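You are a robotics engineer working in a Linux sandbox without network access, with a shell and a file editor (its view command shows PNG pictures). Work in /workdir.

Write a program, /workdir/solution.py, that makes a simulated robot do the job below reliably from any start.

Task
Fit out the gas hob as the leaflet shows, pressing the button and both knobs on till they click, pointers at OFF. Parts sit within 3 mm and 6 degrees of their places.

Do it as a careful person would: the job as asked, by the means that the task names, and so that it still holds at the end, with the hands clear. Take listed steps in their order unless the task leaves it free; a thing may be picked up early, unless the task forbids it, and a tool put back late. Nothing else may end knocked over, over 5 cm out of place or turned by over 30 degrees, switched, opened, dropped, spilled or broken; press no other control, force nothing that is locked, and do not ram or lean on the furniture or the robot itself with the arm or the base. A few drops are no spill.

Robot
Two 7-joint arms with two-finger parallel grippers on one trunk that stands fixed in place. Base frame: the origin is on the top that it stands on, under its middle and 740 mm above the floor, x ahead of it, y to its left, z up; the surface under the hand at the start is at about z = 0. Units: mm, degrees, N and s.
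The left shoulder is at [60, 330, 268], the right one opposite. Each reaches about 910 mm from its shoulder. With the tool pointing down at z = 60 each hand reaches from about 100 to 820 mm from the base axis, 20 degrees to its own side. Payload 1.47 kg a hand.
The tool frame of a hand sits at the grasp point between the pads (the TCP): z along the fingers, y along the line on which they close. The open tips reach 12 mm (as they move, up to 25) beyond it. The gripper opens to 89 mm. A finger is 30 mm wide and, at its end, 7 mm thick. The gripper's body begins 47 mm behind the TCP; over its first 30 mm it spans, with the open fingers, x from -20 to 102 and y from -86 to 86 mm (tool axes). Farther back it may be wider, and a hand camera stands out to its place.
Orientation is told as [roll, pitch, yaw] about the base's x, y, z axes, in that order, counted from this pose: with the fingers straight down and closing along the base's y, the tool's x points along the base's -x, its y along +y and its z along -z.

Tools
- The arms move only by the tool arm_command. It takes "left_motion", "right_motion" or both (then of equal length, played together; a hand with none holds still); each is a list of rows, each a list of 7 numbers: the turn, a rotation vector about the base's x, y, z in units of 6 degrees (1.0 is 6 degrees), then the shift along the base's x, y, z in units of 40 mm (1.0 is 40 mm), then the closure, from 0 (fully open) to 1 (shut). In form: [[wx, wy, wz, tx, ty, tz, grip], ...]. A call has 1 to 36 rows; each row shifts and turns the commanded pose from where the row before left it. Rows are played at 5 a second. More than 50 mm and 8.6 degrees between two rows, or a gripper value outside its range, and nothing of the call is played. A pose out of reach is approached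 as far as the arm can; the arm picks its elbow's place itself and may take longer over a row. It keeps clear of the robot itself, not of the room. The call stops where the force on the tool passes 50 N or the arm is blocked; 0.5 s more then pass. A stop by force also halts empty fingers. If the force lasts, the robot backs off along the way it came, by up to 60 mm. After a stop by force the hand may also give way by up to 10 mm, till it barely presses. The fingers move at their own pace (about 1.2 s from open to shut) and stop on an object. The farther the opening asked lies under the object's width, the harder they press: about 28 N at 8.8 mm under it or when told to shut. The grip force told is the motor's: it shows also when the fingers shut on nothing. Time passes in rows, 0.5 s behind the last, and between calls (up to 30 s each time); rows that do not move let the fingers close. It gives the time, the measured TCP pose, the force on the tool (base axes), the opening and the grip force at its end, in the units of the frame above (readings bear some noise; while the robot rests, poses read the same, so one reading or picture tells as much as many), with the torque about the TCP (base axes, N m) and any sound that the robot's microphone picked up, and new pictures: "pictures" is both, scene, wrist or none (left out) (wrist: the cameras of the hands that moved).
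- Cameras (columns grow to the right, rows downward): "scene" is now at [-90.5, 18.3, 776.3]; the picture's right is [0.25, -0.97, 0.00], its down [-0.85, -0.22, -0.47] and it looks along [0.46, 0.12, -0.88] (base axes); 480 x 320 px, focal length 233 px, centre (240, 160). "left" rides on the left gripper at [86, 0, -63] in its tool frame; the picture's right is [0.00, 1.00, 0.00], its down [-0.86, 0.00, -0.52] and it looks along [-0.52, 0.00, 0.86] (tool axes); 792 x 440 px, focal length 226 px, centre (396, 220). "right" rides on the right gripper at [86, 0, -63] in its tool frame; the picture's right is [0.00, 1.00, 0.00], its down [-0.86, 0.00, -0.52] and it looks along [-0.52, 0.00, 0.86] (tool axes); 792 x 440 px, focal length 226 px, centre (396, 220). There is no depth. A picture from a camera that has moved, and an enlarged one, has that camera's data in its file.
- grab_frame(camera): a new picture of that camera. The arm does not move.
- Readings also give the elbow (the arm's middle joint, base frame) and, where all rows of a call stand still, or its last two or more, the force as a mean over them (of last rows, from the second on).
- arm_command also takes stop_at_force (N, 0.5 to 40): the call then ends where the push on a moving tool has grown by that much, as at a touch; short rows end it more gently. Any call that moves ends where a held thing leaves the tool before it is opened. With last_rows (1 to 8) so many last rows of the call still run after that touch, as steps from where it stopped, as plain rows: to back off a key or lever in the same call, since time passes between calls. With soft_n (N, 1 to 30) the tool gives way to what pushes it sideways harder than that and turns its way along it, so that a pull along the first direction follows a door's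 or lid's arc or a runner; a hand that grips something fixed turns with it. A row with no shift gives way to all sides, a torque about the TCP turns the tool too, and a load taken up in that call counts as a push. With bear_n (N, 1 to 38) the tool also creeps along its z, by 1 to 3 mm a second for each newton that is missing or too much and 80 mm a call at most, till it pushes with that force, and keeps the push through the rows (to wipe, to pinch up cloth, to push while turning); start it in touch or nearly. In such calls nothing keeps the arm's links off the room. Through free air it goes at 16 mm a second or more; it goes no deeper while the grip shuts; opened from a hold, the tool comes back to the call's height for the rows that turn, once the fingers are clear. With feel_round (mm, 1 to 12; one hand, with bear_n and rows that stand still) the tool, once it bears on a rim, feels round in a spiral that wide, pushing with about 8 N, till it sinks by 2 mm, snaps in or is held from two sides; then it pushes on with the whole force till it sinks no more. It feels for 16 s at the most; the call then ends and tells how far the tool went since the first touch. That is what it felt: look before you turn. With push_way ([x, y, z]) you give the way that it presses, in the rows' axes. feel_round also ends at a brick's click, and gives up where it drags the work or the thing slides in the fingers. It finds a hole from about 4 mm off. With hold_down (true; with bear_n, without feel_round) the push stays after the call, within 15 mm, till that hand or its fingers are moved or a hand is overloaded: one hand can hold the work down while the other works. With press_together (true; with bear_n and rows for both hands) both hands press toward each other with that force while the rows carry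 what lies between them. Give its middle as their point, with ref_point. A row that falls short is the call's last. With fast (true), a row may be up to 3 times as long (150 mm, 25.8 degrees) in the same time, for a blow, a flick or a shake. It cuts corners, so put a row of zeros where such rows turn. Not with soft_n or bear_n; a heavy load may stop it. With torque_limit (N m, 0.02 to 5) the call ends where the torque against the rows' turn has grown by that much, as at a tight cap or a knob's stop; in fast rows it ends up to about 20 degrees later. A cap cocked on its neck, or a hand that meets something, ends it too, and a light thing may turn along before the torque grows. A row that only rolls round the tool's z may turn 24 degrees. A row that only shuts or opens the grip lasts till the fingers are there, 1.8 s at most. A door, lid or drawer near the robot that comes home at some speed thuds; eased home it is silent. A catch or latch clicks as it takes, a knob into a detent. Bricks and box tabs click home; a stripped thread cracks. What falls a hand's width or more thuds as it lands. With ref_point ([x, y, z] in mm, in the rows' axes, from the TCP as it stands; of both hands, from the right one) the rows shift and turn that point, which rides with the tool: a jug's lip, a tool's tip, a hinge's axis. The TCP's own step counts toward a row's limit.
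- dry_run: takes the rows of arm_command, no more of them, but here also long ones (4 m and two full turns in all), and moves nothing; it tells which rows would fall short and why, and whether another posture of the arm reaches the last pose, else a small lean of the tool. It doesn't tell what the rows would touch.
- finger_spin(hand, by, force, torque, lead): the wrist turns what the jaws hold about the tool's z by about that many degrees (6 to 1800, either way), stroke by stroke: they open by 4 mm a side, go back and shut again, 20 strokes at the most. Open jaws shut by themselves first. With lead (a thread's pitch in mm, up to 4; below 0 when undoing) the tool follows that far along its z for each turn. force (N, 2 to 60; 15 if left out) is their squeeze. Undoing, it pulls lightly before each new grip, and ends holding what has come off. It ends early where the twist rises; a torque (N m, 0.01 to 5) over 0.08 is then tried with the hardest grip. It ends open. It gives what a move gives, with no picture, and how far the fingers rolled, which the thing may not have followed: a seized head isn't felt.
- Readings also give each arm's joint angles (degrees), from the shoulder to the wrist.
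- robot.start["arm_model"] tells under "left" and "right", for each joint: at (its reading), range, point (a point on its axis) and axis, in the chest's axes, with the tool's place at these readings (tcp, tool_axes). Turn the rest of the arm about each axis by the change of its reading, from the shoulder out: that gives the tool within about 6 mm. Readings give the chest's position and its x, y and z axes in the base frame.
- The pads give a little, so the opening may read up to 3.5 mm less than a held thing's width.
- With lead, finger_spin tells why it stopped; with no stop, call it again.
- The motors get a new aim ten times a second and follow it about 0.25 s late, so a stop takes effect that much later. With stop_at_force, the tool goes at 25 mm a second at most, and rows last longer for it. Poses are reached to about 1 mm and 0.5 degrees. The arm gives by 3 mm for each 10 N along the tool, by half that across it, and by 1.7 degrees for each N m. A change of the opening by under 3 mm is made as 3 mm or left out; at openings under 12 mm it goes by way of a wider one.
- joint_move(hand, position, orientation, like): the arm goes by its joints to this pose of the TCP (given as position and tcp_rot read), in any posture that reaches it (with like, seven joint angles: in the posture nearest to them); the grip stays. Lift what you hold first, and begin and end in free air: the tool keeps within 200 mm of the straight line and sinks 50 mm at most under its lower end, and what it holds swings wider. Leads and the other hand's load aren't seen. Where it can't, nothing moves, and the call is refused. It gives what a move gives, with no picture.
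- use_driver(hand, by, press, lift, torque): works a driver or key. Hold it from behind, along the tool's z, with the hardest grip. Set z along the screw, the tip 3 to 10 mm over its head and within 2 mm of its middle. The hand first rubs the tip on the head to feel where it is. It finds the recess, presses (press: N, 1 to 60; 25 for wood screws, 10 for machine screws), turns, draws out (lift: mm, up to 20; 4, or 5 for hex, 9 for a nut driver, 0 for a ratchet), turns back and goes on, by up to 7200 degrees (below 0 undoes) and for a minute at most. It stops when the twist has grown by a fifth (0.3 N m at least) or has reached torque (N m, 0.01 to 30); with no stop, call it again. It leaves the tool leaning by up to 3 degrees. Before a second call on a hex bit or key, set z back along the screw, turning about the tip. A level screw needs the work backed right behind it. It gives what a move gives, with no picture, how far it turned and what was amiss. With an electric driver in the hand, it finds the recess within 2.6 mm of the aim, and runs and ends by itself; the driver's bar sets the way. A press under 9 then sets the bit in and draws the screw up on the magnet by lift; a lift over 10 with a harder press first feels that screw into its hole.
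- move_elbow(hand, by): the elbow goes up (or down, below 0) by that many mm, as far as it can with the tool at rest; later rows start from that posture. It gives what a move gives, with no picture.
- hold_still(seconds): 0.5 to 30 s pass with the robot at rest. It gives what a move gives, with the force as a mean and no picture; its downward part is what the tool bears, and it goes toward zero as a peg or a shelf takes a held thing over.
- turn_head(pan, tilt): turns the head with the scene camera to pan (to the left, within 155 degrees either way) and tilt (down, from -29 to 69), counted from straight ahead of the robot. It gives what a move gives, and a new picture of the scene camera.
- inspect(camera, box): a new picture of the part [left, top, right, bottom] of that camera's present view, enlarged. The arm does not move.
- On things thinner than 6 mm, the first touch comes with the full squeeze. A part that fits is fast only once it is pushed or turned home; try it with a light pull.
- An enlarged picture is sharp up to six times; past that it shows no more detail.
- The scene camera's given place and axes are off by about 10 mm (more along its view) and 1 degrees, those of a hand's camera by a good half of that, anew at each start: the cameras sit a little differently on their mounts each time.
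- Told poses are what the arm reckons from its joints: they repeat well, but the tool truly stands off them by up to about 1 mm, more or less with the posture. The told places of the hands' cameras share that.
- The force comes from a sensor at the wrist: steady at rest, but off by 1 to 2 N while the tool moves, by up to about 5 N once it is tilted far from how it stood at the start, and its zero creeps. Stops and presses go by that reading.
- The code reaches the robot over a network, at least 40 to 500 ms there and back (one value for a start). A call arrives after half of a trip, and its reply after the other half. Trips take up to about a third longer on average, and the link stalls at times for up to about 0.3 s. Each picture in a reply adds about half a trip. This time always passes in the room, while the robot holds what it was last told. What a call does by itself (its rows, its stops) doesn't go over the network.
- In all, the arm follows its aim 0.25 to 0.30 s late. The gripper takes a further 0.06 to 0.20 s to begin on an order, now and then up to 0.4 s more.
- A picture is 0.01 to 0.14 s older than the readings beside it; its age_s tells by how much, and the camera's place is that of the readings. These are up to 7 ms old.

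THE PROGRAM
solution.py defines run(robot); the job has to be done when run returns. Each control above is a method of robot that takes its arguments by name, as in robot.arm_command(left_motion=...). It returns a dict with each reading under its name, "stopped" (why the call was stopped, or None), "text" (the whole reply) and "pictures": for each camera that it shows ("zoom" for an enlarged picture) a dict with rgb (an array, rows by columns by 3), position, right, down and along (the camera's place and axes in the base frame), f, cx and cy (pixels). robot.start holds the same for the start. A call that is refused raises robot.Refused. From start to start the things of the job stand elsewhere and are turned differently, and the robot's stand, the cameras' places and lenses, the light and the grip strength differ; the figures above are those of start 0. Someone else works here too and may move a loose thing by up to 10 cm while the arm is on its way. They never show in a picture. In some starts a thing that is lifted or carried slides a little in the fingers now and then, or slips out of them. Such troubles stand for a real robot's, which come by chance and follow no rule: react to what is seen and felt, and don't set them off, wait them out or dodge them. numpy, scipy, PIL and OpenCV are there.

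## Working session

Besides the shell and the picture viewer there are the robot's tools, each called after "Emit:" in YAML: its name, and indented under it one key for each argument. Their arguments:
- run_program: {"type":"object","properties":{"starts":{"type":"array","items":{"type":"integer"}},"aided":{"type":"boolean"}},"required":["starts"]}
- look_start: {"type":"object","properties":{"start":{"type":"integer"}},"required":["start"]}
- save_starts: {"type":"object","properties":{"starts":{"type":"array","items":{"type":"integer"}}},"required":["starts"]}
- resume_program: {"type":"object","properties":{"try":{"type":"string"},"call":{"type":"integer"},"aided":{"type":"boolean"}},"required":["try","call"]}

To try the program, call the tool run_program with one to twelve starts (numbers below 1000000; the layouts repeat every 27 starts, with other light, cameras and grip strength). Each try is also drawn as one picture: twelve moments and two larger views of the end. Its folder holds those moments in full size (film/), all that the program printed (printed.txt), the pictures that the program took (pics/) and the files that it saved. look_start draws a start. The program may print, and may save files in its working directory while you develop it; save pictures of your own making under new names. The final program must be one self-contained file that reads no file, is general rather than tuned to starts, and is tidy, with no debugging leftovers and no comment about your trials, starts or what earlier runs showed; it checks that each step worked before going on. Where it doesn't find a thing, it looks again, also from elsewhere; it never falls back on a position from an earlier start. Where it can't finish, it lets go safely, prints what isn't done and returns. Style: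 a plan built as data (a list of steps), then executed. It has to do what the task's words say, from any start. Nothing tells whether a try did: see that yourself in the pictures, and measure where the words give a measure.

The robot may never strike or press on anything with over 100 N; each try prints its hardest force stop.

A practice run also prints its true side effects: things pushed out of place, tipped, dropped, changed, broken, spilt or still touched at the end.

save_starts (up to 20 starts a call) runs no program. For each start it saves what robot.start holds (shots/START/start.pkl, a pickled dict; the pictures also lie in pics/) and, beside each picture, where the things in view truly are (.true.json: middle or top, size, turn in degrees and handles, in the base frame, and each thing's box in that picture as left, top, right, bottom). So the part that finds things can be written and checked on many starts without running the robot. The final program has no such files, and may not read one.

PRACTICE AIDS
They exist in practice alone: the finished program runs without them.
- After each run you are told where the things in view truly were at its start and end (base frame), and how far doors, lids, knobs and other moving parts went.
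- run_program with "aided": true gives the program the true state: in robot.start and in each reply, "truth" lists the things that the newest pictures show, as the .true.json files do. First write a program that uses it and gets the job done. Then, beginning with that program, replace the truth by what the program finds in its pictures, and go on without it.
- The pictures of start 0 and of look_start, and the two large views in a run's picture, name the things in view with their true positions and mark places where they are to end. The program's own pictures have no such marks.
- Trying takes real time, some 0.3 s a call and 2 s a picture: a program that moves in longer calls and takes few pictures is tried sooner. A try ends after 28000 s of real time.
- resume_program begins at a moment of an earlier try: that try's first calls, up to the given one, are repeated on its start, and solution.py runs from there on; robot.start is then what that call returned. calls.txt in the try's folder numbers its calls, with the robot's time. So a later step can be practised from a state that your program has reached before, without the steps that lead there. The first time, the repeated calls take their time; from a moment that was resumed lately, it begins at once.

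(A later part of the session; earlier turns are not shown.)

```bash
cd /workdir && cat src/a_base.py src/e_view.py
```

```text
"""Fit out a gas hob: burner crowns, burner caps, pan supports, knobs and spark button.

The robot surveys the bench with its cameras, calibrates them on the hob, builds the plan as a list
of steps and carries these out one by one, checking each by touch, sound and sight.
Units are mm, degrees and N; a pose is a 4 x 4 matrix in the base frame.
"""
import itertools
import math
from dataclasses import dataclass, field

import cv2
import numpy as np
from scipy.optimize import least_squares
from scipy.spatial.distance import cdist
from scipy.spatial.transform import Rotation


class Setback(Exception):
    """An action did not work out; its step may be tried again."""


# ----------------------------------------------------------------------------------------------------
# Geometry

X, Y, Z = range(3)
UP = np.array([0.0, 0.0, 1.0])
TOOL_DOWN = np.diag([-1.0, 1.0, -1.0])


def norm(vectors):
    return np.linalg.norm(vectors, axis=-1)


def unit(vectors):
    return vectors / np.maximum(norm(vectors), 1e-9)[..., None]


def wrap(angle, period=360.0):
    return (angle + period / 2) % period - period / 2


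def turn(axis, degrees):
    """Rotation matrices about a coordinate axis, for one angle or many."""
    angle = np.radians(np.asarray(degrees, float))
    i, j = (axis + 1) % 3, (axis + 2) % 3
    rotation = np.zeros(angle.shape + (3, 3))
    rotation[..., axis, axis] = 1
    rotation[..., i, i] = rotation[..., j, j] = np.cos(angle)
    rotation[..., j, i], rotation[..., i, j] = np.sin(angle), -np.sin(angle)
    return rotation


def rotation_by(vector):
    return Rotation.from_rotvec(vector, degrees=True).as_matrix()


def make_pose(position, rotation=np.eye(3)):
    pose = np.eye(4)
    pose[:3, :3], pose[:3, 3] = rotation, position
    return pose


def upright(x, y, z=0.0, yaw=0.0):
    return make_pose([x, y, z], turn(Z, yaw))


def raised(pose, height):
    return make_pose(pose[:3, 3] + height * UP, pose[:3, :3])


def inverse(pose):
    return np.linalg.inv(pose)


def apply(pose, points):
    return np.asarray(points, float) @ pose[:3, :3].T + pose[:3, 3]


def yaw_of(pose):
    return math.degrees(math.atan2(pose[1, 0], pose[0, 0]))


def tilt_of(pose):
    return math.degrees(math.acos(min(abs(pose[2, 2]), 1.0)))


def apart(a, b):
    """Horizontal distance between two poses."""
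    return float(norm(a[:2, 3] - b[:2, 3]))


def angle_between(a, b):
    return math.degrees(Rotation.from_matrix(a[:3, :3] @ b[:3, :3].T).magnitude())


def ring(radius, z, count=24):
    angles = np.arange(count) * 2 * np.pi / count
    return np.stack([radius * np.cos(angles), radius * np.sin(angles), np.full(count, float(z))], 1)


def beads(start, end, radius, count):
    """Spheres (x, y, z, radius) strung along a line."""
    return [(*point, radius) for point in np.linspace(start, end, count)]


# ----------------------------------------------------------------------------------------------------
# The hob, its parts and the plan

@dataclass(frozen=True)
class Kind:
    """A kind of part. Its frame stands on the middle of its foot."""
    name: str
    colour: str
    radius: float       # of the rim, or half the side of a pan support
    rim: float          # height at which the rim begins
    height: float
    tip_height: float   # of the fingertips above the foot, when it is gripped
    width: float        # between the fingers, when it is gripped
    period: float       # it looks the same after this turn; 0 for any turn


LARGE_CROWN = Kind("large burner crown", "light", 30, 9, 20, 10.5, 60, 0)
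SMALL_CROWN = Kind("small burner crown", "light", 23, 9, 20, 10.5, 46, 0)
LARGE_CAP = Kind("large burner cap", "dark", 30, 7, 16, 9.0, 60, 0)
SMALL_CAP = Kind("small burner cap", "dark", 23, 7, 16, 9.0, 46, 0)
SUPPORT = Kind("pan support", "dark", 79, 28, 48, 37.5, 8, 90)
KNOB = Kind("knob", "dark", 18, 0, 24, 8.0, 36, 360)
BUTTON = Kind("spark button", "red", 11, 0, 18, 6.0, 22, 0)
ROUND_KINDS = (LARGE_CROWN, SMALL_CROWN, LARGE_CAP, SMALL_CAP, KNOB, BUTTON)
SUPPORT_LEG = 74.0      # the legs stand this far from the middle along both axes
SUPPORT_HOLD = 42.0     # a pan support is taken by one of its bars, this far from the middle

# The hob's x points to its controls and its y from the spindles to their OFF dots.
PLATE_HALF, PLATE_Z = np.array([229.5, 114.5]), 42.0
LARGE_CUP, SMALL_CUP, CUP_Z = (-135.0, 0.0), (42.0, 0.0), 56.0
SPINDLES, BUTTON_STEM = ((183.0, 72.0), (183.0, -2.0)), (183.0, -74.0)
ELECTRODES = ((42, 32), (53, 31), (-135, 39), (-124, 38))
SOCKETS = ((116, 74), (-32, -74), (-61, 74), (-209, -74))

LEAFLET_HALF, LEAFLET_HEIGHT, LEAFLET_LEAN = np.array([210.0, 96.5]), 265.0, 0.5


@dataclass(frozen=True)
class Step:
    """Put one part on its seat, given in the hob's frame; some are then pressed on till they click."""
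    label: str
    kind: Kind
    seat: tuple
    meets: float            # height of the part's foot where it first meets the hob
    press: bool = False


PLAN = [
    Step("small crown on its cup", SMALL_CROWN, (*SMALL_CUP, 47.0), 56.0),
    Step("large crown on its cup", LARGE_CROWN, (*LARGE_CUP, 47.0), 56.0),
    Step("small cap on its crown", SMALL_CAP, (*SMALL_CUP, 60.0), 67.0),
    Step("large cap on its crown", LARGE_CAP, (*LARGE_CUP, 60.0), 67.0),
    Step("pan support over the small burner", SUPPORT, (*SMALL_CUP, 42.0), 47.0),
    Step("pan support over the large burner", SUPPORT, (*LARGE_CUP, 42.0), 47.0),
    Step("rear knob, pointer at OFF", KNOB, (*SPINDLES[0], 45.0), 56.0, press=True),
    Step("front knob, pointer at OFF", KNOB, (*SPINDLES[1], 45.0), 56.0, press=True),
    Step("spark button", BUTTON, (*BUTTON_STEM, 45.0), 53.5, press=True),
]


# ----------------------------------------------------------------------------------------------------
# What is known of the bench

@dataclass(eq=False)
class Part:
    kind: Kind
    pose: np.ndarray


@dataclass
class Block:
    """An obstacle that rises from the bench: a box with rounded corners. Its +y face may lean back."""
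    pose: np.ndarray
    half: tuple
    rounding: float
    top: float
    lean: float = 0.0

    def distance(self, points):
        flat = (points[..., :2] - self.pose[:2, 3]) @ self.pose[:2, :2]
        outside = np.abs(flat) - self.half
        if self.lean:
            face = (flat[..., 1] - self.half[1] + self.lean * points[..., 2]) / math.hypot(1, self.lean)
            outside[..., 1] = np.maximum(outside[..., 1], face)
        sideways = norm(np.maximum(outside, 0)) + np.minimum(outside.max(-1), 0) - self.rounding
        above = points[..., 2] - self.top
        return np.hypot(np.maximum(sideways, 0), np.maximum(above, 0)) + np.minimum(
            np.maximum(sideways, above), 0)


def block_of(part):
    kind, top = part.kind, part.pose[2, 3] + part.kind.height
    flat = upright(*part.pose[:2, 3], 0, yaw_of(part.pose))
    if kind is SUPPORT:
        return Block(flat, (kind.radius, kind.radius), 0, top)
    return Block(flat, (0, 0), kind.radius, top)


@dataclass
class Bench:
    top: np.ndarray = None          # pose of the bench top's middle; its y points away from the wall
    top_half: np.ndarray = None
    hob: np.ndarray = None
    leaflet: np.ndarray = None      # its y points out of the printed face
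    loose: list = field(default_factory=list)
    fitted: dict = field(default_factory=dict)

    def seat(self, step):
        return self.hob @ upright(*step.seat)

    def hob_blocks(self):
        posts = [(LARGE_CUP, 32, CUP_Z), (SMALL_CUP, 25, CUP_Z), (BUTTON_STEM, 4, 54)]
        posts += [(xy, 3, 57) for xy in SPINDLES] + [(xy, 3.5, 66) for xy in ELECTRODES]
        return [Block(self.hob, PLATE_HALF, 0, PLATE_Z)] + [
            Block(self.hob @ upright(*xy), (0, 0), radius, top) for xy, radius, top in posts]

    def obstacles(self, without=None):
        """All that stands on the bench, less what stands right at the pose `without`."""
        length, depth = self.top_half
        room = [Block(self.top @ upright(0, -depth - 500), (4000, 500), 0, 4000)]
        room += [Block(self.top @ upright(side * (length + 900), 0), (500, 4000), 0, 4000) for side in (1, -1)]
        if self.hob is None or self.leaflet is None:
            return room + [Block(self.top, (4000, 4000), 0, LEAFLET_HEIGHT)]
        blocks = self.hob_blocks() + [block_of(part) for part in self.loose]
        blocks += [block_of(Part(step.kind, self.seat(step))) for step in self.fitted]
        if without is not None:
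            blocks[1:] = [block for block in blocks[1:] if apart(block.pose, without) > 6]
        return room + [Block(self.leaflet, LEAFLET_HALF, 0, LEAFLET_HEIGHT, LEAFLET_LEAN)] + blocks

    def carrying_height(self):
        """Height of a carried part's foot: enough to pass over the hob and all that is on it."""
        return max([66.0] + [step.seat[2] + step.kind.height for step in self.fitted]) + 22


# ----------------------------------------------------------------------------------------------------
# Pictures

HAND_CAMERA = make_pose([86, 0, -63], turn(Y, -31.1) @ turn(Z, 90))     # in the tool's frame


class View:
    """A picture with its camera's place, and the spheres of the robot's body that hide things in it."""

    def __init__(self, picture, mount, body):
        self.rgb = np.asarray(picture["rgb"])
        self.size = np.array(self.rgb.shape[1::-1])
        self.focal, self.centre = picture["f"], np.array([picture["cx"], picture["cy"]]) - 0.5
        axes = np.stack([picture["right"], picture["down"], picture["along"]], 1)
        self.told = make_pose(picture["position"], axes)
        self.mount = mount      # shift and turn from the told place to the true one, shared by the camera
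        self.body = body[norm(body[:, :3] - picture["position"]) > body[:, 3] + 4]
        smooth = cv2.GaussianBlur(self.rgb.astype(np.float32), (0, 0), 0.7) + 8
        red, green, blue = cv2.split(np.log(smooth))
        self.brightness = (red + green + blue) / 3
        self.greenness, self.redness = green - (red + blue) / 2, red - (green + blue) / 2

    def camera(self, mount=None):
        mount = self.mount if mount is None else mount
        return self.told @ make_pose(mount[:3], rotation_by(mount[3:]))

    @property
    def eye(self):
        return self.camera()[:3, 3]

    def project(self, points, mount=None):
        camera = self.camera(mount)
        local = (points - camera[:3, 3]) @ camera[:3, :3]
        return self.centre + self.focal * local[..., :2] / np.maximum(local[..., 2:], 1e-3)

    def on_plane(self, pixels, z):
        """Where the rays through these pixels meet the level plane at that height."""
        camera, slopes = self.camera(), (np.asarray(pixels, float) - self.centre) / self.focal
        rays = slopes @ camera[:3, :2].T + camera[:3, 2]
        return camera[:3, 3] + rays * ((z - camera[2, 3]) / np.minimum(rays[..., 2:], -1e-3))

    def frames_in(self, pixels, border=2):
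        return ((pixels >= border) & (pixels < self.size - 1 - border)).all(-1)

    def hidden(self, points, spheres=None, margin=2.0):
        """Whether the robot's body, or else these spheres, stand between the camera and the points."""
        spheres = self.body if spheres is None else spheres
        sights, centres = points.reshape(-1, 3) - self.eye, spheres[:, :3] - self.eye
        along = np.clip(unit(sights) @ centres.T, 0, None)
        blocked = (norm(centres) ** 2 - along ** 2 < (spheres[:, 3] + margin) ** 2)
        return (blocked & (along < norm(sights)[:, None])).any(1).reshape(points.shape[:-1])

    def shows(self, points, margin=2.0):
        return self.frames_in(self.project(points)) & ~self.hidden(points, margin=margin)

    @staticmethod
    def sample(channel, pixels):
        grid = np.clip(pixels, -1e4, 1e4).astype(np.float32).reshape(len(pixels), -1, 2)
        values = cv2.remap(channel, grid, None, cv2.INTER_LINEAR, borderMode=cv2.BORDER_REPLICATE)
        return values.reshape(pixels.shape[:-1])


def level_grid(low, high, cell, z):
    """Points of a level grid; its first index runs along y and its second along x."""
    x, y = np.meshgrid(np.arange(low[0], high[0], cell), np.arange(low[1], high[1], cell))
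    return np.stack([x, y, np.full(x.shape, float(z))], -1)


def find_bench_top(views):
    """The pose and the half sizes of the green bench top, whose far long edge runs along the wall."""
    grid = level_grid((-1500, -1700), (1700, 1700), 10, 0)
    green = np.zeros(grid.shape[:2], bool)
    for view in views:
        pixels = view.project(grid)
        near = norm(grid - view.eye) < 2.6 * view.eye[2]
        green |= near & view.frames_in(pixels) & (view.sample(view.greenness, pixels) > 0.13)
    green = cv2.morphologyEx(green.astype(np.uint8), cv2.MORPH_OPEN, np.ones((3, 3)))
    _, labels, stats, _ = cv2.connectedComponentsWithStats(green)
    points = grid[(green > 0) & (stats[labels, cv2.CC_STAT_AREA] > 150)]
    if len(points) < 2000:
        raise Setback("the bench top is not in sight")
    (x, y), sides, yaw = cv2.minAreaRect(points[:, :2].astype(np.float32))
    yaw = wrap(yaw + (90 if sides[0] < sides[1] else 0) - 90, 180) + 90
    return upright(x, y, 0, yaw), np.array([max(sides), min(sides)]) / 2
```

```bash
cd /workdir && cat src/b_arm.py src/c_choose.py
```

```text
# ----------------------------------------------------------------------------------------------------
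# The robot's shape and kinematics

FULL_OPENING = 88.7
JOINT_AXES = (Z, Y, Z, Y, Z, Y, Z)

# Spheres (x, y, z, radius) that cover the right arm's links; the left arm is its mirror image.
LINK_SPHERES = (
    [(0, 0, -70, 48), (0, -8, 0, 52)],
    [(0, 72, -10, 54), (0, 72, 45, 54), (0, 72, 100, 52), (0, 10, 105, 48), (0, 0, 160, 45)],
    [(0, 0, 215, 45), (15, 0, 260, 46), (52, 30, 293, 45), (52, -25, 293, 45)],
    [(0, -75, 0, 45), (-35, -80, 45, 40), (-75, -70, 95, 42), (-77, 0, 100, 46), (-77, 0, 160, 45),
     (-77, 0, 215, 45)],
    [(0, -45, -85, 35), (0, -75, -45, 30), (0, -60, 0, 42)],
    [(0, 25, 0, 48), (0, -20, 0, 45), (-70, 0, -5, 52), (-76, 0, 55, 42)],
)
COLUMN_SPHERES = [(0, 0, -255, 60), (0, 0, -200, 50), (0, 0, -140, 48), (-80, 0, -235, 28)]
MAST_SPHERES = [(0, 0, 25, 58), (0, 0, 70, 58), (40, 0, 105, 28), (-50, 0, 100, 45), (-135, 0, 800, 80),
                *beads((-15, 0, 130), (-160, 0, 720), 34, 14)]


def tip_reach(opening):
    """How far the fingertips reach beyond the TCP."""
    return math.sqrt(55 ** 2 - (opening / 2 - 9) ** 2) - 30.04


def hand_spheres(opening):
    tip, half = tip_reach(opening), opening / 2
    spheres = [(0, 0, -150, 42), (0, -14, -115, 40), (0, 14, -115, 40), (-42, 0, -118, 20),
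               (-42, 0, -95, 19), (90, 0, -73, 21), (68, 0, -92, 12), (50, 0, -103, 12)]
    spheres += beads((0, -30, -70), (0, 30, -70), 27, 3)
    for side in (1, -1):
        spheres += [(0, side * (half + 8), tip - 55, 15), (0, side * (half + 28), tip - 72, 15),
                    (0, side * (half + 14), tip - 88, 14)]
        spheres += beads((0, side * (half + 7), tip - 16), (0, side * (half + 7), tip - 40), 9, 3)
        for x in (-11, 0, 11):
            spheres += beads((x, side * (half + 3.5), tip - 4), (x, side * (half + 3.5), tip - 40), 4.2, 4)
    return np.array(spheres, float)


def part_spheres(kind):
    """Spheres that cover a part, in its own frame."""
    if kind is not SUPPORT:
        points = np.vstack([ring(kind.radius - 8, kind.height / 2, 8), [0, 0, kind.height / 2]])
        return np.c_[points, np.full(len(points), kind.height / 2)]
    side = np.array(beads((SUPPORT_LEG, -SUPPORT_LEG, 36), (SUPPORT_LEG, 50, 36), 10, 6)
                    + [(SUPPORT_LEG, SUPPORT_LEG, 6, 6)])
    return np.vstack([np.c_[side[:, :3] @ turn(Z, angle).T, side[:, 3]] for angle in (0, 90, 180, 270)])


class Arm:
    """Kinematics of one arm, read from the robot's own model. Postures come in arrays, one a row."""

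    def __init__(self, start, side):
        model = start["arm_model"][side]
        self.mirror = np.array([1, 1 if side == "right" else -1, 1, 1])
        self.low, self.high = np.array(model["range"], float).T
        self.signs, points = np.ones(7), []
        rotation, shift = np.eye(3), np.array(start["chest position"], float)
        for joint, (point, axis) in enumerate(zip(np.array(model["point"]), np.array(model["axis"]))):
            points.append(rotation @ point + shift)
            self.signs[joint] = np.sign((rotation @ axis)[JOINT_AXES[joint]])
            back = rotation_by(-model["at"][joint] * unit(axis))
            rotation, shift = rotation @ back, rotation @ (point - back @ point) + shift
        in_plane = np.array([1.0, 0.0, 1.0])
        self.shoulder = points[0]
        self.upper, self.fore = (points[3] - points[0]) * in_plane, (points[4] - points[3]) * in_plane
        self.hand = (rotation @ model["tcp"] + shift - points[4]) * in_plane
        self.mount = np.round(rotation @ np.array(model["tool_axes"]).T)
        self.column = np.array(COLUMN_SPHERES, float) + [*self.shoulder, 0]

    def frames(self, postures):
        """Rotations and origins of the seven links; the last one is the tool."""
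        angles = np.atleast_2d(postures) * self.signs
        rotations = list(itertools.accumulate(
            (turn(axis, angles[:, joint]) for joint, axis in enumerate(JOINT_AXES)), np.matmul))
        rotations[6] = rotations[6] @ self.mount
        shoulder = np.tile(self.shoulder, (len(angles), 1))
        elbow = shoulder + rotations[2] @ self.upper
        wrist = elbow + rotations[3] @ self.fore
        return rotations, [shoulder] * 3 + [elbow, wrist, wrist, wrist + rotations[5] @ self.hand]

    def tool_pose(self, posture):
        rotations, origins = self.frames(posture)
        return make_pose(origins[6][0], rotations[6][0])

    def spheres(self, postures, on_tool):
        """Centres and radii of the spheres on the links and the tool, and the link of each."""
        groups = [np.array(group, float) * self.mirror for group in LINK_SPHERES] + [on_tool]
        centres = [origin[:, None] + group[:, :3] @ rotation.transpose(0, 2, 1)
                   for group, rotation, origin in zip(groups, *self.frames(postures))]
        links = np.repeat(np.arange(7), [len(group) for group in groups])
        return np.concatenate(centres, 1), np.vstack(groups)[:, 3], links

    def slack(self, postures):
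        """Degrees left to the nearest joint limit."""
        return np.minimum(postures - self.low, self.high - postures).min(-1)

    def awkwardness(self, postures):
        """A cost that favours postures in one upright plane, well inside the limits and not stretched."""
        twists = np.abs(postures[:, [2, 4]])
        return (0.2 * twists.sum(1) + 0.4 * np.minimum(twists, 180 - twists).sum(1)
                + 0.05 * np.abs(postures[:, 6]) + 3 * np.maximum(15 - self.slack(postures), 0)
                + 2 * np.maximum(45 - postures[:, 3], 0))

    def solve(self, pose, swivel_step=15.0):
        """Postures that reach a tool pose, for each way in which the wrist can swivel round the tool."""
        position, rotation = pose[:3, 3], pose[:3, :3]
        along, outward = rotation[:, 2], (position - self.shoulder) * [1, 1, 0]
        radial = unit(np.cross(along, np.cross(outward, UP)))
        swivel = np.radians(np.arange(-180, 180, swivel_step))[:, None]
        x6 = np.cos(swivel) * radial + np.sin(swivel) * np.cross(along, radial)
        y6 = np.cross(along, x6)
        link6 = np.stack([x6, y6, np.tile(along, (len(x6), 1))], -1)
        to_wrist = position - link6 @ self.hand - self.shoulder
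        way, upper, fore = unit(to_wrist), norm(self.upper), norm(self.fore)
        offset = math.atan2(self.upper[0], self.upper[2]) - math.atan2(self.fore[0], self.fore[2])
        with np.errstate(invalid="ignore", divide="ignore"):
            q4 = np.arccos((norm(to_wrist) ** 2 - upper ** 2 - fore ** 2) / (2 * upper * fore)) + offset
            unbend = turn(Y, -np.degrees(q4))
            local = unit(unbend @ self.upper + self.fore)
            share = (way * y6).sum(1)
            across = y6 - share[:, None] * way
            cosine = local[:, 2] * share / (local[:, 0] * norm(across))
            sine, across = np.sqrt(1 - cosine ** 2), unit(across)
        postures = []
        for elbow, flip in itertools.product((1, -1), repeat=2):
            side = cosine[:, None] * across + elbow * sine[:, None] * np.cross(way, across)
            x4, z4 = local[:, :1] * way + local[:, 2:] * side, local[:, 2:] * way - local[:, :1] * side
            link4 = np.stack([x4, np.cross(z4, x4), z4], -1)
            link3, wrist = link4 @ unbend, link4.transpose(0, 2, 1) @ link6
            roll = link6.transpose(0, 2, 1) @ rotation @ self.mount.T
            postures.append(np.stack([
                np.arctan2(flip * link3[:, 1, 2], flip * link3[:, 0, 2]),
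                flip * np.arccos(np.clip(link3[:, 2, 2], -1, 1)),
                np.arctan2(flip * link3[:, 2, 1], -flip * link3[:, 2, 0]), q4,
                np.arctan2(-wrist[:, 0, 1], wrist[:, 1, 1]), np.arctan2(-wrist[:, 2, 0], wrist[:, 2, 2]),
                np.arctan2(roll[:, 1, 0], roll[:, 0, 0])], 1))
        postures = np.degrees(np.concatenate(postures)) * self.signs
        postures = postures[np.isfinite(postures).all(1)]
        return postures[self.slack(postures) > 3]

    def shifted(self, postures, shift, steps=5):
        """Postures along a straight shift of the tool with the least joint motion: (steps + 1, n, 7)."""
        trail = [np.atleast_2d(postures)]
        rotations, origins = self.frames(postures)
        start, heading = origins[6], rotations[6]
        for step in range(1, steps + 1):
            now = trail[-1]
            for _ in range(2):
                rotations, origins = self.frames(now)
                axes = [rotations[j][:, :, JOINT_AXES[j]] for j in range(6)] + [rotations[5][:, :, Z]]
                jacobian = np.stack([sign * np.c_[np.cross(axis, origins[6] - origin) / 300, axis]
                                     for sign, axis, origin in zip(self.signs, axes, origins)], -1)
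                error = np.c_[(start + shift * step / steps - origins[6]) / 300,
                              np.cross(rotations[6], heading, axis=1).sum(2) / 2]
                normal = jacobian @ jacobian.transpose(0, 2, 1) + 1e-5 * np.eye(6)
                change = jacobian.transpose(0, 2, 1) @ np.linalg.solve(normal, error[..., None])
                now = now + np.degrees(change[..., 0])
            trail.append(now)
        return np.array(trail)


# ----------------------------------------------------------------------------------------------------
# Clearance and routes

LINK_MARGIN = 10.0      # links keep this much more distance than the hand does
BASE_MARGIN, ARM_MARGIN, MAST_MARGIN = 28.0, 18.0, 5.0      # the robot stops this far from itself
TRAVEL_ROOM = np.array([12.0, 5.0])     # toward things, and toward the robot itself
LEAST_ROOM = 2.0
JOINT_WEIGHTS = np.array([1.0, 1.0, 0.8, 0.8, 0.6, 0.6, 0.3])


@dataclass
class Descent:
    pose: np.ndarray        # of the tool at the bottom
    hover: np.ndarray       # posture at the top
    height: float
    cost: float


@dataclass
class Space:
    """The room that an arm has, with the spheres `on_tool` at its tool."""
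    arm: Arm
    on_tool: np.ndarray
    blocks: list
    others: np.ndarray              # spheres of the other arm
    failed: list                    # hovering postures from which the way down proved blocked
    load_up: np.ndarray = None      # a held part's vertical, in the tool's frame

    def to_things(self, centres, radii):
        """Distance of each sphere from the things. The bench top is known best and counts as farther."""
        heights = centres[..., 2] - radii
        gaps, all_radii = 3 * heights, np.broadcast_to(radii, heights.shape)
        for block in self.blocks:
            near = heights < block.top + 40
            gaps[near] = np.minimum(gaps[near], block.distance(centres[near]) - all_radii[near])
        return gaps

    def tool_clearance(self, pose):
        return self.to_things(apply(pose, self.on_tool[:, :3]), self.on_tool[:, 3]).min()

    def clearance(self, postures):
        """The room left in each posture: toward things, and toward the robot itself."""
        centres, radii, links = self.arm.spheres(postures, self.on_tool)
        things = (self.to_things(centres, radii) - LINK_MARGIN * (links < 6))[:, links > 1].min(1)
        fixed = np.vstack([self.others + [0, 0, 0, ARM_MARGIN], self.arm.column + [0, 0, 0, BASE_MARGIN],
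                           np.add(MAST_SPHERES, [0, 0, 0, MAST_MARGIN])])
        moving = links > 1
        gaps = (cdist(centres[:, moving].reshape(-1, 3), fixed[:, :3]) - fixed[:, 3]).min(1)
        robot = (gaps.reshape(len(centres), -1) - radii[moving]).min(1)
        inner, outer = links < 2, links > 3
        between = norm(centres[:, inner, None] - centres[:, None, outer])
        own = (between - radii[inner, None] - radii[outer]).min((1, 2))
        return things, np.minimum(robot, own - BASE_MARGIN)

    def descent(self, pose, height, near=None):
        """The best way to come straight down on a tool pose from that high above it, or None."""
        room = min(self.tool_clearance(raised(pose, up)) for up in (0, 15, 40))
        postures = self.arm.solve(pose) if room > LEAST_ROOM else []
        if not len(postures):
            return None

        def effort(candidates):
            detour = 0 if near is None else 0.5 * norm((candidates - near) * JOINT_WEIGHTS)
            return self.arm.awkwardness(candidates) + detour

        postures = postures[np.argsort(effort(postures))[:24]]
        postures = postures[np.min(self.clearance(postures), 0) > LEAST_ROOM][:8]
        if not len(postures):
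            return None
        trail = self.arm.shifted(postures, height * UP, 4)
        things, robot = np.reshape(self.clearance(trail.reshape(-1, 7)), (2, *trail.shape[:2])).min(1)
        slack = self.arm.slack(trail).min(0)
        miss = norm(self.arm.frames(trail[-1])[1][6] - raised(pose, height)[:3, 3])
        costs = (effort(postures) + np.abs(np.diff(trail, axis=0)).max((0, 2))
                 + 5 * np.maximum(14 - things, 0) + 4 * np.maximum(14 - robot, 0))
        costs[(np.minimum(things, robot) < LEAST_ROOM) | (slack < 2.5) | (miss > 1)] = np.inf
        for posture in self.failed:
            costs += 15 * np.maximum(30 - norm((trail[-1] - posture) * JOINT_WEIGHTS), 0)
        best = np.argmin(costs)
        return Descent(pose, trail[-1, best], height, costs[best]) if costs[best] < 400 else None

    def leaning(self, postures):
        """How far a held part leans in each posture."""
        if self.load_up is None:
            return np.zeros(len(postures))
        return np.degrees(np.arccos(np.clip((self.arm.frames(postures)[0][6] @ self.load_up)[:, 2], -1, 1)))

    def levelled(self, posture, lowest):
        """The nearest posture in which the tool, or its load, hangs plumb at least that high."""
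        pose = self.arm.tool_pose(posture)
        up = pose[:3, :3] @ (-UP if self.load_up is None else self.load_up)
        axis = unit(np.cross(up, UP)) * math.degrees(math.acos(np.clip(up[2], -1, 1)))
        position = [*pose[:2, 3], max(pose[2, 3], lowest)]
        found = self.arm.solve(make_pose(position, rotation_by(axis) @ pose[:3, :3]))
        return found[np.argmin(norm((found - posture) * JOINT_WEIGHTS))] if len(found) else posture


class RouteSearch:
    """Grows a tree of free straight joint moves from both ends of a route until the two trees meet."""

    def __init__(self, space, start, goal, refused):
        self.space, self.ends, self.refused = space, np.array([start, goal]), refused
        self.end_room = np.minimum(np.array(space.clearance(self.ends)) - 1.5, TRAVEL_ROOM[:, None])
        self.most_lean = 18.0

    def free(self, postures):
        """Near an end of the route, as little room will do as that end has."""
        near_end = cdist(postures * JOINT_WEIGHTS, self.ends * JOINT_WEIGHTS) < 12
        needed = np.where(near_end, self.end_room[:, None], TRAVEL_ROOM[:, None, None]).min(2)
        free = (self.space.clearance(postures) > needed).all(0) & (self.space.leaning(postures) < self.most_lean)
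        for posture in self.refused:
            free &= near_end.any(1) | (norm((postures - posture) * JOINT_WEIGHTS) > 12)
        return free

    def advance(self, start, end):
        """The share of a straight move that is free."""
        shares = np.linspace(0, 1, 2 + int(norm((end - start) * JOINT_WEIGHTS) / 1.5))
        for first in range(1, len(shares), 20):
            free = self.free(start + shares[first:first + 20, None] * (end - start))
            if not free.all():
                return shares[max(first + np.argmin(free) - 4, 0)]
        return 1.0

    def grow(self, tree, toward):
        """Extend a tree, kept as a list of chains from its root. Gives the chain that got there, if any."""
        chain = min(tree, key=lambda chain: norm((chain[-1] - toward) * JOINT_WEIGHTS))
        share = self.advance(chain[-1], toward)
        if share > 0:
            tree.append(chain + [chain[-1] + share * (toward - chain[-1])])
        return tree[-1] if share == 1 else None

    def straightened(self, route):
        kept = [0]
        while kept[-1] < len(route) - 1:
            kept.append(next(i for i in range(len(route) - 1, kept[-1], -1)
                             if i == kept[-1] + 1 or self.advance(route[kept[-1]], route[i]) == 1))
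        return [route[i] for i in kept]

    def run(self, random):
        start, goal = self.ends
        if self.advance(start, goal) == 1:
            return [start, goal]
        lowest = min(self.space.arm.tool_pose(end)[2, 3] for end in self.ends)
        trees = [[start]], [[goal]]
        for attempt in range(900):
            spread, self.most_lean = min(6 + attempt / 4, 70), 18 + max(attempt - 60, 0) / 4
            guess = start + random.uniform(0, 1) * (goal - start) + random.normal(0, spread, 7)
            if attempt % 2 or self.space.load_up is not None:
                guess = self.space.levelled(guess, lowest + random.uniform(0, 5 * spread))
            if self.space.arm.slack(guess) < 3 or not self.free(guess[None])[0]:
                continue
            side = random.integers(2)
            self.grow(trees[side], guess)
            if self.grow(trees[1 - side], trees[side][-1][-1]):
                return self.straightened(trees[0][-1] + trees[1][-1][-2::-1])
        raise Setback("no free route for the arm")


# ----------------------------------------------------------------------------------------------------
# Choosing grips

OPEN_TO_TAKE, OPEN_TO_LEAVE = 16.0, 10.0    # beyond the part's width
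# The hand's pitch and how far off the pads' middle the part sits, from the plainest grip on.
STYLES = ((0, 0), (0, 8), (0, -8), (12, 6), (-12, -6), (12, -8), (-12, 8), (24, 6), (-24, -6), (24, -8),
          (-24, 8), (33, 6), (-33, 6), (42, 6))


@dataclass(eq=False)
class Grip:
    """A way to hold a part: the tool's pose in the part's frame."""
    kind: Kind
    tool: np.ndarray
    pitch: float

    @property
    def can_fit(self):
        """A slanted finger would foul the seat of a round part."""
        return self.pitch == 0 or self.kind is SUPPORT

    def turns(self, free=False):
        """Turns of the part about its axis that make no difference."""
        return range(0, 360, int(self.kind.period) if self.kind.period and not free else 15)


def grips_for(kind, pitch, offset):
    slant = math.sin(math.radians(abs(pitch)))
    if kind is SUPPORT:
        yaws = [] if offset != 6 * np.sign(pitch) else [0, 180] if pitch == 0 else [0 if pitch > 0 else 180]
        offset, tips = 0, [SUPPORT_HOLD + 8 * slant, 0, kind.tip_height + 2 * slant]
    else:
        yaws = range(0, 360, 15) if kind is KNOB else [0]
        tips = [0, 0, max(kind.tip_height, 3 + (15 - offset * np.sign(pitch)) * slant)]
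    rotations = [turn(Z, yaw) @ turn(Y, pitch) @ TOOL_DOWN for yaw in yaws]
    return [Grip(kind, make_pose(tips - rotation @ [-offset, 0, tip_reach(kind.width)], rotation), pitch)
            for rotation in rotations]


def frame_grips(pitch):
    """Grips on a pan support's frame, near a corner: they reach farther, but only serve to slide it."""
    rotation = turn(Z, 0 if pitch >= 0 else 180) @ turn(Y, pitch) @ TOOL_DOWN
    tips = [np.array([42, side * SUPPORT_LEG, 28]) for side in (1, -1)]
    return [Grip(SUPPORT, make_pose(tip - tip_reach(10) * rotation[:, 2], rotation), pitch) for tip in tips]


@dataclass
class Move:
    """One hand takes a part with one grip and puts it on its seat, or on the bench within better reach."""
    hand: "Hand"
    part: Part
    grip: Grip
    onward: np.ndarray = None       # the place on the bench, if it is not for the seat yet
    slide: np.ndarray = None        # the shift along the bench, if it is not to be lifted


class Chooser:
    """Finds the hand and the grip for a part, and places on the bench for parts that need a new grip."""

    def __init__(self, bench, hands):
        self.bench, self.hands = bench, hands

    def best_descent(self, hand, grip, place, opening, free=False, near=None):
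        """The best descent on a part standing at `place`, among the turns that make no difference."""
        space = hand.space(self.bench.obstacles(without=place), grip.kind.width + opening, parked=True)
        height = max(self.bench.carrying_height() - place[2, 3], 40.0)
        descents = [space.descent(place @ upright(0, 0, 0, angle) @ grip.tool, height, near)
                    for angle in grip.turns(free)]
        return min(filter(None, descents), default=None, key=lambda descent: descent.cost)

    def taking(self, hand, grip, place, near=None):
        return self.best_descent(hand, grip, place, OPEN_TO_TAKE, near=near)

    def leaving(self, hand, grip, place, free=False, near=None):
        return self.best_descent(hand, grip, place, OPEN_TO_LEAVE, free, near)

    def fitting_ways(self, step):
        """Hands and grips, style by style, that can put the part on its seat, with the cost of each."""
        for style in STYLES:
            grips = [grip for grip in grips_for(step.kind, *style) if grip.can_fit]
            ways = [(hand, grip, self.leaving(hand, grip, self.bench.seat(step)))
                    for hand in self.hands for grip in grips]
            yield [(hand, grip, descent.cost) for hand, grip, descent in ways if descent]

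    def direct(self, ways, part):
        """The cheapest of these ways that also takes the part where it is, as (cost, move), or None."""
        options = [(cost, hand, grip, self.taking(hand, grip, part.pose)) for hand, grip, cost in ways]
        return min(((cost + descent.cost + 30 * hand.is_parked, Move(hand, part, grip))
                    for cost, hand, grip, descent in options if descent),
                   default=None, key=lambda option: option[0])

    def free_places(self, part):
        """Places on the bench with room all round for the part, the nearest to it first."""
        spans = [np.arange(-half + 130, half - 130, 35.0) for half in self.bench.top_half]
        points = apply(self.bench.top, [(x, y, 10) for x in spans[0] for y in spans[1]])
        room = np.min([block.distance(points * [1, 1, 0] - 50 * UP)
                       for block in self.bench.obstacles(without=part.pose)], 0)
        for x, y in [(0, 0)] + [hand.arm.shoulder[:2] for hand in self.hands]:
            room = np.minimum(room, norm(points[:, :2] - [x, y]) - 110)
        room -= part.kind.radius * (1.42 if part.kind is SUPPORT else 1)
        order = np.argsort(norm(points - part.pose[:3, 3]) + 8 * np.maximum(50 - room, 0))
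        return [upright(*points[i, :2]) for i in order if room[i] > 15]

    def relay(self, ways, part):
        """A move to a place from which one of these ways leads on to the seat, or None."""
        places, ways = self.free_places(part), sorted(ways, key=lambda way: way[2])
        finishers = [next(way for way in ways if way[0] is hand) for hand in self.hands
                     if any(way[0] is hand for way in ways)]
        for style in STYLES:
            takers = [(hand, grip, self.taking(hand, grip, part.pose))
                      for hand in self.hands for grip in grips_for(part.kind, *style)]
            takers = sorted((taker for taker in takers if taker[2]), key=lambda taker: taker[2].cost)
            for (hand, grip, _), (finisher, last_grip, _) in itertools.product(takers[:2], finishers):
                handy = [place for place in places if hand.reaches_well(place) and finisher.reaches_well(place)]
                for place in handy[:12]:
                    down = self.leaving(hand, grip, place, free=True)
                    if down and self.best_descent(finisher, last_grip, place, OPEN_TO_TAKE, free=True):
                        return Move(hand, part, grip, place)
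        return None

    def slide(self, ways, part):
        """A move that slides a far pan support to where one of these ways can take it, or None."""
        outline = apply(part.pose, part_spheres(SUPPORT)[:, :3] * [1, 1, 0]) - 50 * UP
        blocks = self.bench.obstacles(without=part.pose)
        for hand in self.hands:
            inward = unit((hand.arm.shoulder - part.pose[:3, 3]) * [1, 1, 0])
            shifts = [length * turn(Z, angle) @ inward for length in (50, 80, 110, 140)
                      for angle in (0, 15, -15, 30, -30, 45, -45, 60, -60)]
            shifts = [shift for shift in shifts if all(
                block.distance(outline + shift * share).min() > 14
                for block in blocks for share in (0.25, 0.5, 0.75, 1))]
            grips = [grip for pitch in (0, 12, 24, 33, 42, 50) for grip in frame_grips(pitch)
                     if self.taking(hand, grip, part.pose)]
            for grip, shift in itertools.product(grips[:2], shifts):
                there = Part(SUPPORT, make_pose(shift * 0.8) @ part.pose)
                self.bench.loose.remove(part)
                fine = self.direct(ways, there) and self.leaving(hand, grip, make_pose(shift) @ part.pose)
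                self.bench.loose.append(part)
                if fine:
                    return Move(hand, part, grip, slide=shift)
        return None

    def choose(self, step):
        """The next move toward this step."""
        parts = [part for part in self.bench.loose if part.kind is step.kind]
        every_way = []
        for ways in self.fitting_ways(step):
            every_way += ways
            options = list(filter(None, (self.direct(ways, part) for part in parts)))
            if options:
                return min(options, key=lambda option: option[0])[1]
        for part in parts:
            move = self.relay(every_way, part) or (part.kind is SUPPORT and self.slide(every_way, part))
            if move:
                return move
        raise Setback(f"no grip reaches the {step.kind.name}")
```

```bash
cd /workdir && cat src/d_hand.py src/g_eyes.py src/h_work.py
```

```text
# ----------------------------------------------------------------------------------------------------
# Moving the hands

PARKED = np.array([-155.0, -15, 0, 40, 0, -25, 0])      # upright over its own base, clear of all


class Dropped(Setback):
    """The part has left the fingers."""


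class Rig:
    """The robot with its latest readings and its two hands, of which one works while the other waits."""

    def __init__(self, robot, bench):
        self.robot, self.bench, self.readings = robot, bench, robot.start
        self.random = np.random.default_rng(0)
        self.hands = [Hand(self, side) for side in ("left", "right")]

    def call(self, control, **arguments):
        reply = getattr(self.robot, control)(**arguments)
        if "time_s" in reply:
            self.readings = reply
        return reply

    def spheres(self):
        return np.vstack([hand.spheres(hand.posture) for hand in self.hands] + [MAST_SPHERES])


class Hand:
    def __init__(self, rig, side):
        self.rig, self.side, self.arm = rig, side, Arm(rig.robot.start, side)
        self.aim, self.closure = self.pose, 0.0     # as last commanded
        self.held = None                            # the Grip on the part that it carries
        self.is_parked = False
        self.failed = []                            # hovering postures that led to no grip
        self.refused = []                           # postures that the robot would not go to

    def reading(self, name):
        return np.array(self.rig.readings[f"{self.side}_{name}"], float)

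    @property
    def other(self):
        return next(hand for hand in self.rig.hands if hand is not self)

    @property
    def posture(self):
        return self.reading("joint angles")

    @property
    def pose(self):
        turned = Rotation.from_euler("xyz", self.reading("tcp_rot"), degrees=True)
        return make_pose(self.reading("position"), turned.as_matrix() @ TOOL_DOWN)

    @property
    def opening(self):
        return float(np.clip(self.reading("grip_width"), 0, FULL_OPENING))

    def spheres(self, posture):
        centres, radii, _ = self.arm.spheres(posture, hand_spheres(self.opening))
        return np.vstack([np.c_[centres[0], radii], self.arm.column])

    def space(self, blocks, opening=None, parked=False):
        """The room that this arm has with the other one where it is, or else parked."""
        other = self.other.spheres(PARKED if parked else self.other.posture)
        on_tool = hand_spheres(self.opening if opening is None else opening)
        return Space(self.arm, on_tool, blocks, other, self.failed)

    def travel_space(self):
        space = self.space(self.rig.bench.obstacles())
        if self.held:
            load, in_tool = part_spheres(self.held.kind), inverse(self.held.tool)
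            space.on_tool = np.vstack([space.on_tool, np.c_[apply(in_tool, load[:, :3]), load[:, 3]]])
            space.load_up = in_tool[:3, 2]
        return space

    def reaches_well(self, place):
        return 260 < norm(place[:2, 3] - self.arm.shoulder[:2]) < 620 and place[0, 3] > 100

    def round_shoulder(self, azimuth, radius, height):
        """A tool pose that points down, its camera outermost. The azimuth counts toward its own side."""
        azimuth *= 1 if self.side == "left" else -1
        x, y = (self.arm.shoulder + turn(Z, azimuth) @ [radius, 0, 0])[:2]
        return make_pose([x, y, height], turn(Z, azimuth + 180) @ TOOL_DOWN)

    def posture_for(self, pose, room=20.0):
        """An easy posture for a pose in free air, or None."""
        postures = self.arm.solve(pose)
        if len(postures):
            space = self.space(self.rig.bench.obstacles(), parked=True)
            postures = postures[np.min(space.clearance(postures), 0) > room]
        return postures[np.argmin(self.arm.awkwardness(postures))] if len(postures) else None

    def park(self):
        if not self.is_parked:
            self.follow_route(PARKED)
            self.is_parked = True

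    def travel(self, goal):
        """Go to a posture through free air, with the other hand out of the way."""
        self.other.park()
        self.follow_route(goal)

    def follow_route(self, goal):
        self.is_parked = False
        for _ in range(8):
            route = RouteSearch(self.travel_space(), self.posture, goal, self.refused).run(self.rig.random)
            if all(self.follow_line(a, b) for a, b in zip(route, route[1:])):
                return
        raise Setback(f"the {self.side} arm does not get to its goal")

    def follow_line(self, start, end, stretch=50.0):
        """Move by the joints, in stretches so short that the arm keeps to the planned line."""
        postures = np.linspace(start, end, 1 + math.ceil(max(np.abs(end - start)[:6].max(), 1) / stretch))
        for before, posture in zip(postures, postures[1:]):
            pose = self.arm.tool_pose(posture)
            angles = Rotation.from_matrix(pose[:3, :3] @ TOOL_DOWN).as_euler("xyz", degrees=True)
            try:
                reply = self.rig.call("joint_move", hand=self.side, position=pose[:3, 3].tolist(),
                                      orientation=angles.tolist(), like=posture.tolist())
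            except self.rig.robot.Refused:
                if stretch > 10 and self.follow_line(before, posture, stretch / 2.5):
                    continue
                self.refused.append(posture)
                return False
            self.aim = self.pose if reply["stopped"] else pose
            self.check_load()
            if reply["stopped"]:
                self.refused.append(posture)
            elbow = self.arm.frames(posture)[1][3][0]
            if reply["stopped"] or norm(self.reading("elbow") - elbow) > 60:
                return False
        return True

    def rows_to(self, target, stride):
        shift = target[:3, 3] - self.aim[:3, 3]
        twist = Rotation.from_matrix(target[:3, :3] @ self.aim[:3, :3].T).as_rotvec(degrees=True)
        count = int(np.clip(math.ceil(max(norm(shift) / stride, norm(twist) / 5)), 1, 33))
        return [[*(twist / count / 6), *(shift / count / 40), self.closure]] * count

    def command(self, rows, **options):
        return self.rig.call("arm_command", **{f"{self.side}_motion": rows}, **options)

    def still(self, count):
        return [[0.0] * 6 + [self.closure]] * count

    def glide(self, target, stride=20.0, **options):
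        """Move the tool along a straight line. Tells whether it arrived."""
        start = self.aim[:3, 3]
        reply = self.command(self.rows_to(target, stride), **options)
        arrived = not reply["stopped"] and norm(self.pose[:3, 3] - target[:3, 3]) < 3
        if arrived:
            self.aim = target
        else:
            way = unit(target[:3, 3] - start)
            self.aim = make_pose(start + way * (way @ (self.pose[:3, 3] - start)), self.aim[:3, :3])
        self.check_load()
        return arrived

    def rise(self, height):
        """Go straight up until the TCP is that high."""
        return self.glide(raised(self.aim, max(height - self.aim[2, 3], 0)))

    def set_opening(self, opening):
        if abs(1 - opening / FULL_OPENING - self.closure) > 0.005:
            self.closure = float(np.clip(1 - opening / FULL_OPENING, 0, 1))
            self.command(self.still(1))

    def check_load(self):
        if self.held and self.opening < min(self.held.kind.width - 5, self.held.kind.width / 2):
            kind, self.held = self.held.kind, None
            raise Dropped(f"the {kind.name} slipped out of the fingers")


# ----------------------------------------------------------------------------------------------------
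# Looking

class Eyes:
    """Takes the pictures and keeps the bench's record up to date from them."""

    def __init__(self, rig):
        self.rig, self.bench = rig, rig.bench
        self.mounts = {camera: np.zeros(6) for camera in ("left", "right", "scene")}

    def view(self, camera, picture):
        return View(picture, self.mounts[camera], self.rig.spheres())

    def wide(self, hand):
        return self.view(hand.side, self.rig.call("grab_frame", camera=hand.side)["pictures"][hand.side])

    def zoomed(self, hand, point, half):
        """An enlarged picture of what lies within `half` of a point."""
        told = self.rig.robot.start["pictures"][hand.side]
        size, focal = np.array(np.shape(told["rgb"])[1::-1]), told["f"]
        local = apply(inverse(hand.pose @ HAND_CAMERA), point)
        reach = size * np.clip(half * focal / local[2] / size[1], 1 / 12, 1 / 2)
        middle = np.clip(size / 2 + focal * local[:2] / local[2], reach, size - reach)
        box = [round(edge) for edge in (*(middle - reach), *(middle + reach))]
        return self.view(hand.side, self.rig.call("inspect", camera=hand.side, box=box)["pictures"]["zoom"])

    def head_sweep(self, pans):
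        return [self.view("scene", self.rig.call("turn_head", pan=pan, tilt=52)["pictures"]["scene"])
                for pan in pans]

    def spin(self, hand, posture, rolls):
        """Pictures from one posture with the hand rolled to several angles."""
        views = []
        space = hand.space(self.bench.obstacles(), parked=True)
        for roll in rolls if hand.posture[6] < 0 else rolls[::-1]:
            goal = np.r_[posture[:6], roll]
            if np.min(space.clearance(goal)) > 15:
                hand.travel(goal)
                views.append(self.wide(hand))
        return views

    def lookouts(self, hand):
        """Postures high over the bench, the nearest to the hob (or else to the bench's middle) first."""
        middle = self.bench.top if self.bench.hob is None else self.bench.hob
        poses = [hand.round_shoulder(azimuth, radius, 400)
                 for azimuth in range(-90, 91, 45) for radius in (300, 540)]
        poses = [pose for pose in poses
                 if (np.abs(apply(inverse(self.bench.top), pose[:3, 3])[:2]) < self.bench.top_half).all()]
        postures = (hand.posture_for(pose) for pose in sorted(poses, key=lambda pose: apart(pose, middle)))
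        return (posture for posture in postures if posture is not None)

    def hob_views(self, hand):
        """Pictures of the hob from close above, looking four ways."""
        spots = [self.bench.hob @ upright(x, y, 215) for x in range(-160, 161, 40) for y in (-50, 0, 50)]
        spots.sort(key=lambda spot: apart(spot, self.bench.hob) / 3 + abs(
            norm(spot[:2, 3] - hand.arm.shoulder[:2]) - 420))
        views = []
        for roll in (-135, -45, 45, 135) if hand.posture[6] < 0 else (135, 45, -45, -135):
            for spot in spots:
                x, y = spot[:2, 3] - hand.arm.shoulder[:2]
                tool = turn(Z, math.degrees(math.atan2(y, x)) + 180 + roll) @ TOOL_DOWN
                posture = hand.posture_for(make_pose(spot[:3, 3] - tool @ [70, 0, 0], tool))
                if posture is not None:
                    hand.travel(posture)
                    views.append(self.wide(hand))
                    break
        return views


# ----------------------------------------------------------------------------------------------------
# Doing the steps

TRIES_PER_STEP = 8
SEATED_WITHIN = 1.5
PRESS_FORCE = 40.0


class Fitter:
    def __init__(self, robot):
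        self.bench = Bench()
        self.rig = Rig(robot, self.bench)
        self.eyes = Eyes(self.rig)
        self.chooser = Chooser(self.bench, self.rig.hands)

    def approach(self, move):
        """Hover over the part and look at it, until it is where the hand is about to come down."""
        hand, part = move.hand, move.part
        hand.set_opening(part.kind.width + OPEN_TO_TAKE)
        for _ in range(5):
            descent = self.chooser.taking(hand, move.grip, part.pose, None if hand.is_parked else hand.posture)
            if descent is None:
                raise Setback(f"the {part.kind.name} needs another grip")
            hand.travel(descent.hover)
            tool = inverse(part.pose) @ descent.pose
            self.eyes.measure_loose(hand, part)
            pose = part.pose @ tool
            room = hand.space(self.bench.obstacles(without=part.pose)).tool_clearance(pose)
            if apart(pose, descent.pose) < 12 and angle_between(pose, descent.pose) < 10 and room > LEAST_ROOM:
                return Descent(pose, descent.hover, descent.height, descent.cost)
        raise Setback(f"the {part.kind.name} does not stay in its place")

    def grasp(self, move):
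        hand, kind = move.hand, move.part.kind
        descent = self.approach(move)
        there = (hand.glide(raised(descent.pose, descent.height)) and hand.glide(raised(descent.pose, 30))
                 and hand.glide(descent.pose, 5, stop_at_force=6))
        if there:
            hand.set_opening(0)
        if not there or abs(hand.opening - kind.width) > 4.5:
            hand.failed.append(descent.hover)
            hand.set_opening(kind.width + OPEN_TO_TAKE)
            hand.rise(descent.pose[2, 3] + descent.height)
            raise Setback(f"the fingers did not get hold of the {kind.name}")
        return descent

    def take(self, move):
        hand = move.hand
        descent = self.grasp(move)
        self.bench.loose.remove(move.part)
        hand.held = Grip(move.part.kind, inverse(move.part.pose) @ hand.pose, move.grip.pitch)
        hand.glide(raised(descent.pose, descent.height), 12)
        self.eyes.measure_held(hand)

    def let_go(self, hand, width, height):
        hand.held = None
        hand.set_opening(width + OPEN_TO_LEAVE)
        hand.rise(height)

    def slide(self, move):
        hand, part = move.hand, move.part
        descent = self.grasp(move)
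        start = hand.pose
        hand.glide(make_pose(move.slide + 2 * UP) @ hand.aim, 5, stop_at_force=12)
        part.pose = make_pose((hand.pose[:3, 3] - start[:3, 3]) * [1, 1, 0]) @ part.pose
        self.let_go(hand, part.kind.width + 6, descent.pose[2, 3] + descent.height)

    def bring_over(self, hand, place, free):
        """Carry the held part over a place; gives the way down and the pose that the part is to have."""
        level = Grip(hand.held.kind, levelled_grip(hand.held.tool), hand.held.pitch)
        descent = self.chooser.leaving(hand, level, place, free, hand.posture)
        if descent is None:
            raise Setback(f"the {level.kind.name} cannot be put there with this grip")
        hand.travel(descent.hover)
        return descent, descent.pose @ inverse(level.tool)

    def put_down(self, hand, place):
        kind = hand.held.kind
        descent, place = self.bring_over(hand, place, free=True)
        hand.glide(raised(descent.pose, 20))
        hand.glide(raised(descent.pose, -3), 3, stop_at_force=3)
        self.bench.loose.append(Part(kind, place))
        self.let_go(hand, kind.width, descent.pose[2, 3] + descent.height)

    def fit(self, hand, step):
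        seat = self.bench.seat(step)
        descent, place = self.bring_over(hand, seat, free=False)
        on_hob, lead = inverse(self.bench.hob) @ place, step.meets - step.seat[2]
        hand.glide(raised(descent.pose, lead + 14))
        self.eyes.measure_hob(hand)
        self.eyes.measure_held(hand)
        target = self.bench.hob @ on_hob @ hand.held.tool
        hand.glide(raised(target, lead + 4), 5)
        hand.glide(raised(target, -6), 2, stop_at_force=5 if step.kind is not SUPPORT else 10)
        left = hand.pose[2, 3] - target[2, 3]
        print("left", step.label, round(left, 1), np.round(hand.pose[:2, 3] - target[:2, 3], 1))
        if left > SEATED_WITHIN:
            reply = hand.command(hand.still(2), bear_n=8 if step.kind is not SUPPORT else 12, feel_round=4)
            hand.aim = hand.pose
            print("felt", round(hand.pose[2, 3] - target[2, 3], 1), np.round(hand.pose[:2, 3] - target[:2, 3], 1))
        self.bench.fitted[step] = False
        self.let_go(hand, step.kind.width, descent.pose[2, 3] + descent.height)
        self.eyes.check_seated(hand, step)

    def press(self, hand, step):
        top = step.seat[2] + step.kind.height + tip_reach(0)
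        over = make_pose([*self.bench.seat(step)[:2, 3], top], hand.aim[:3, :3])
        hand.set_opening(0)
        hand.glide(raised(over, 8))
        for force in (20, PRESS_FORCE):
            hand.glide(raised(over, -20), 1, stop_at_force=force)
            print("pressed", force, round(hand.pose[2, 3] - top, 1), self.rig.readings.get("heard"))
            if "snap" in str(self.rig.readings.get("heard")):
                break
        hand.rise(top + 40)

    def do(self, step):
        for _ in range(TRIES_PER_STEP):
            try:
                self.eyes.make_sure_of(step.kind)
                move = self.chooser.choose(step)
                if move.slide is not None:
                    self.slide(move)
                    continue
                self.take(move)
                if move.onward is not None:
                    self.put_down(move.hand, move.onward)
                    continue
                self.fit(move.hand, step)
                if step.press:
                    self.press(move.hand, step)
                self.bench.fitted[step] = True
                return
            except Setback as setback:
                print(f"{step.label}: {setback}")
                if any(hand.held for hand in self.rig.hands):
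                    raise


def levelled_grip(tool):
    return tool


def run(robot):
    fitter = Fitter(robot)
    fitter.eyes.survey()
    for step in PLAN:
        fitter.do(step)
```

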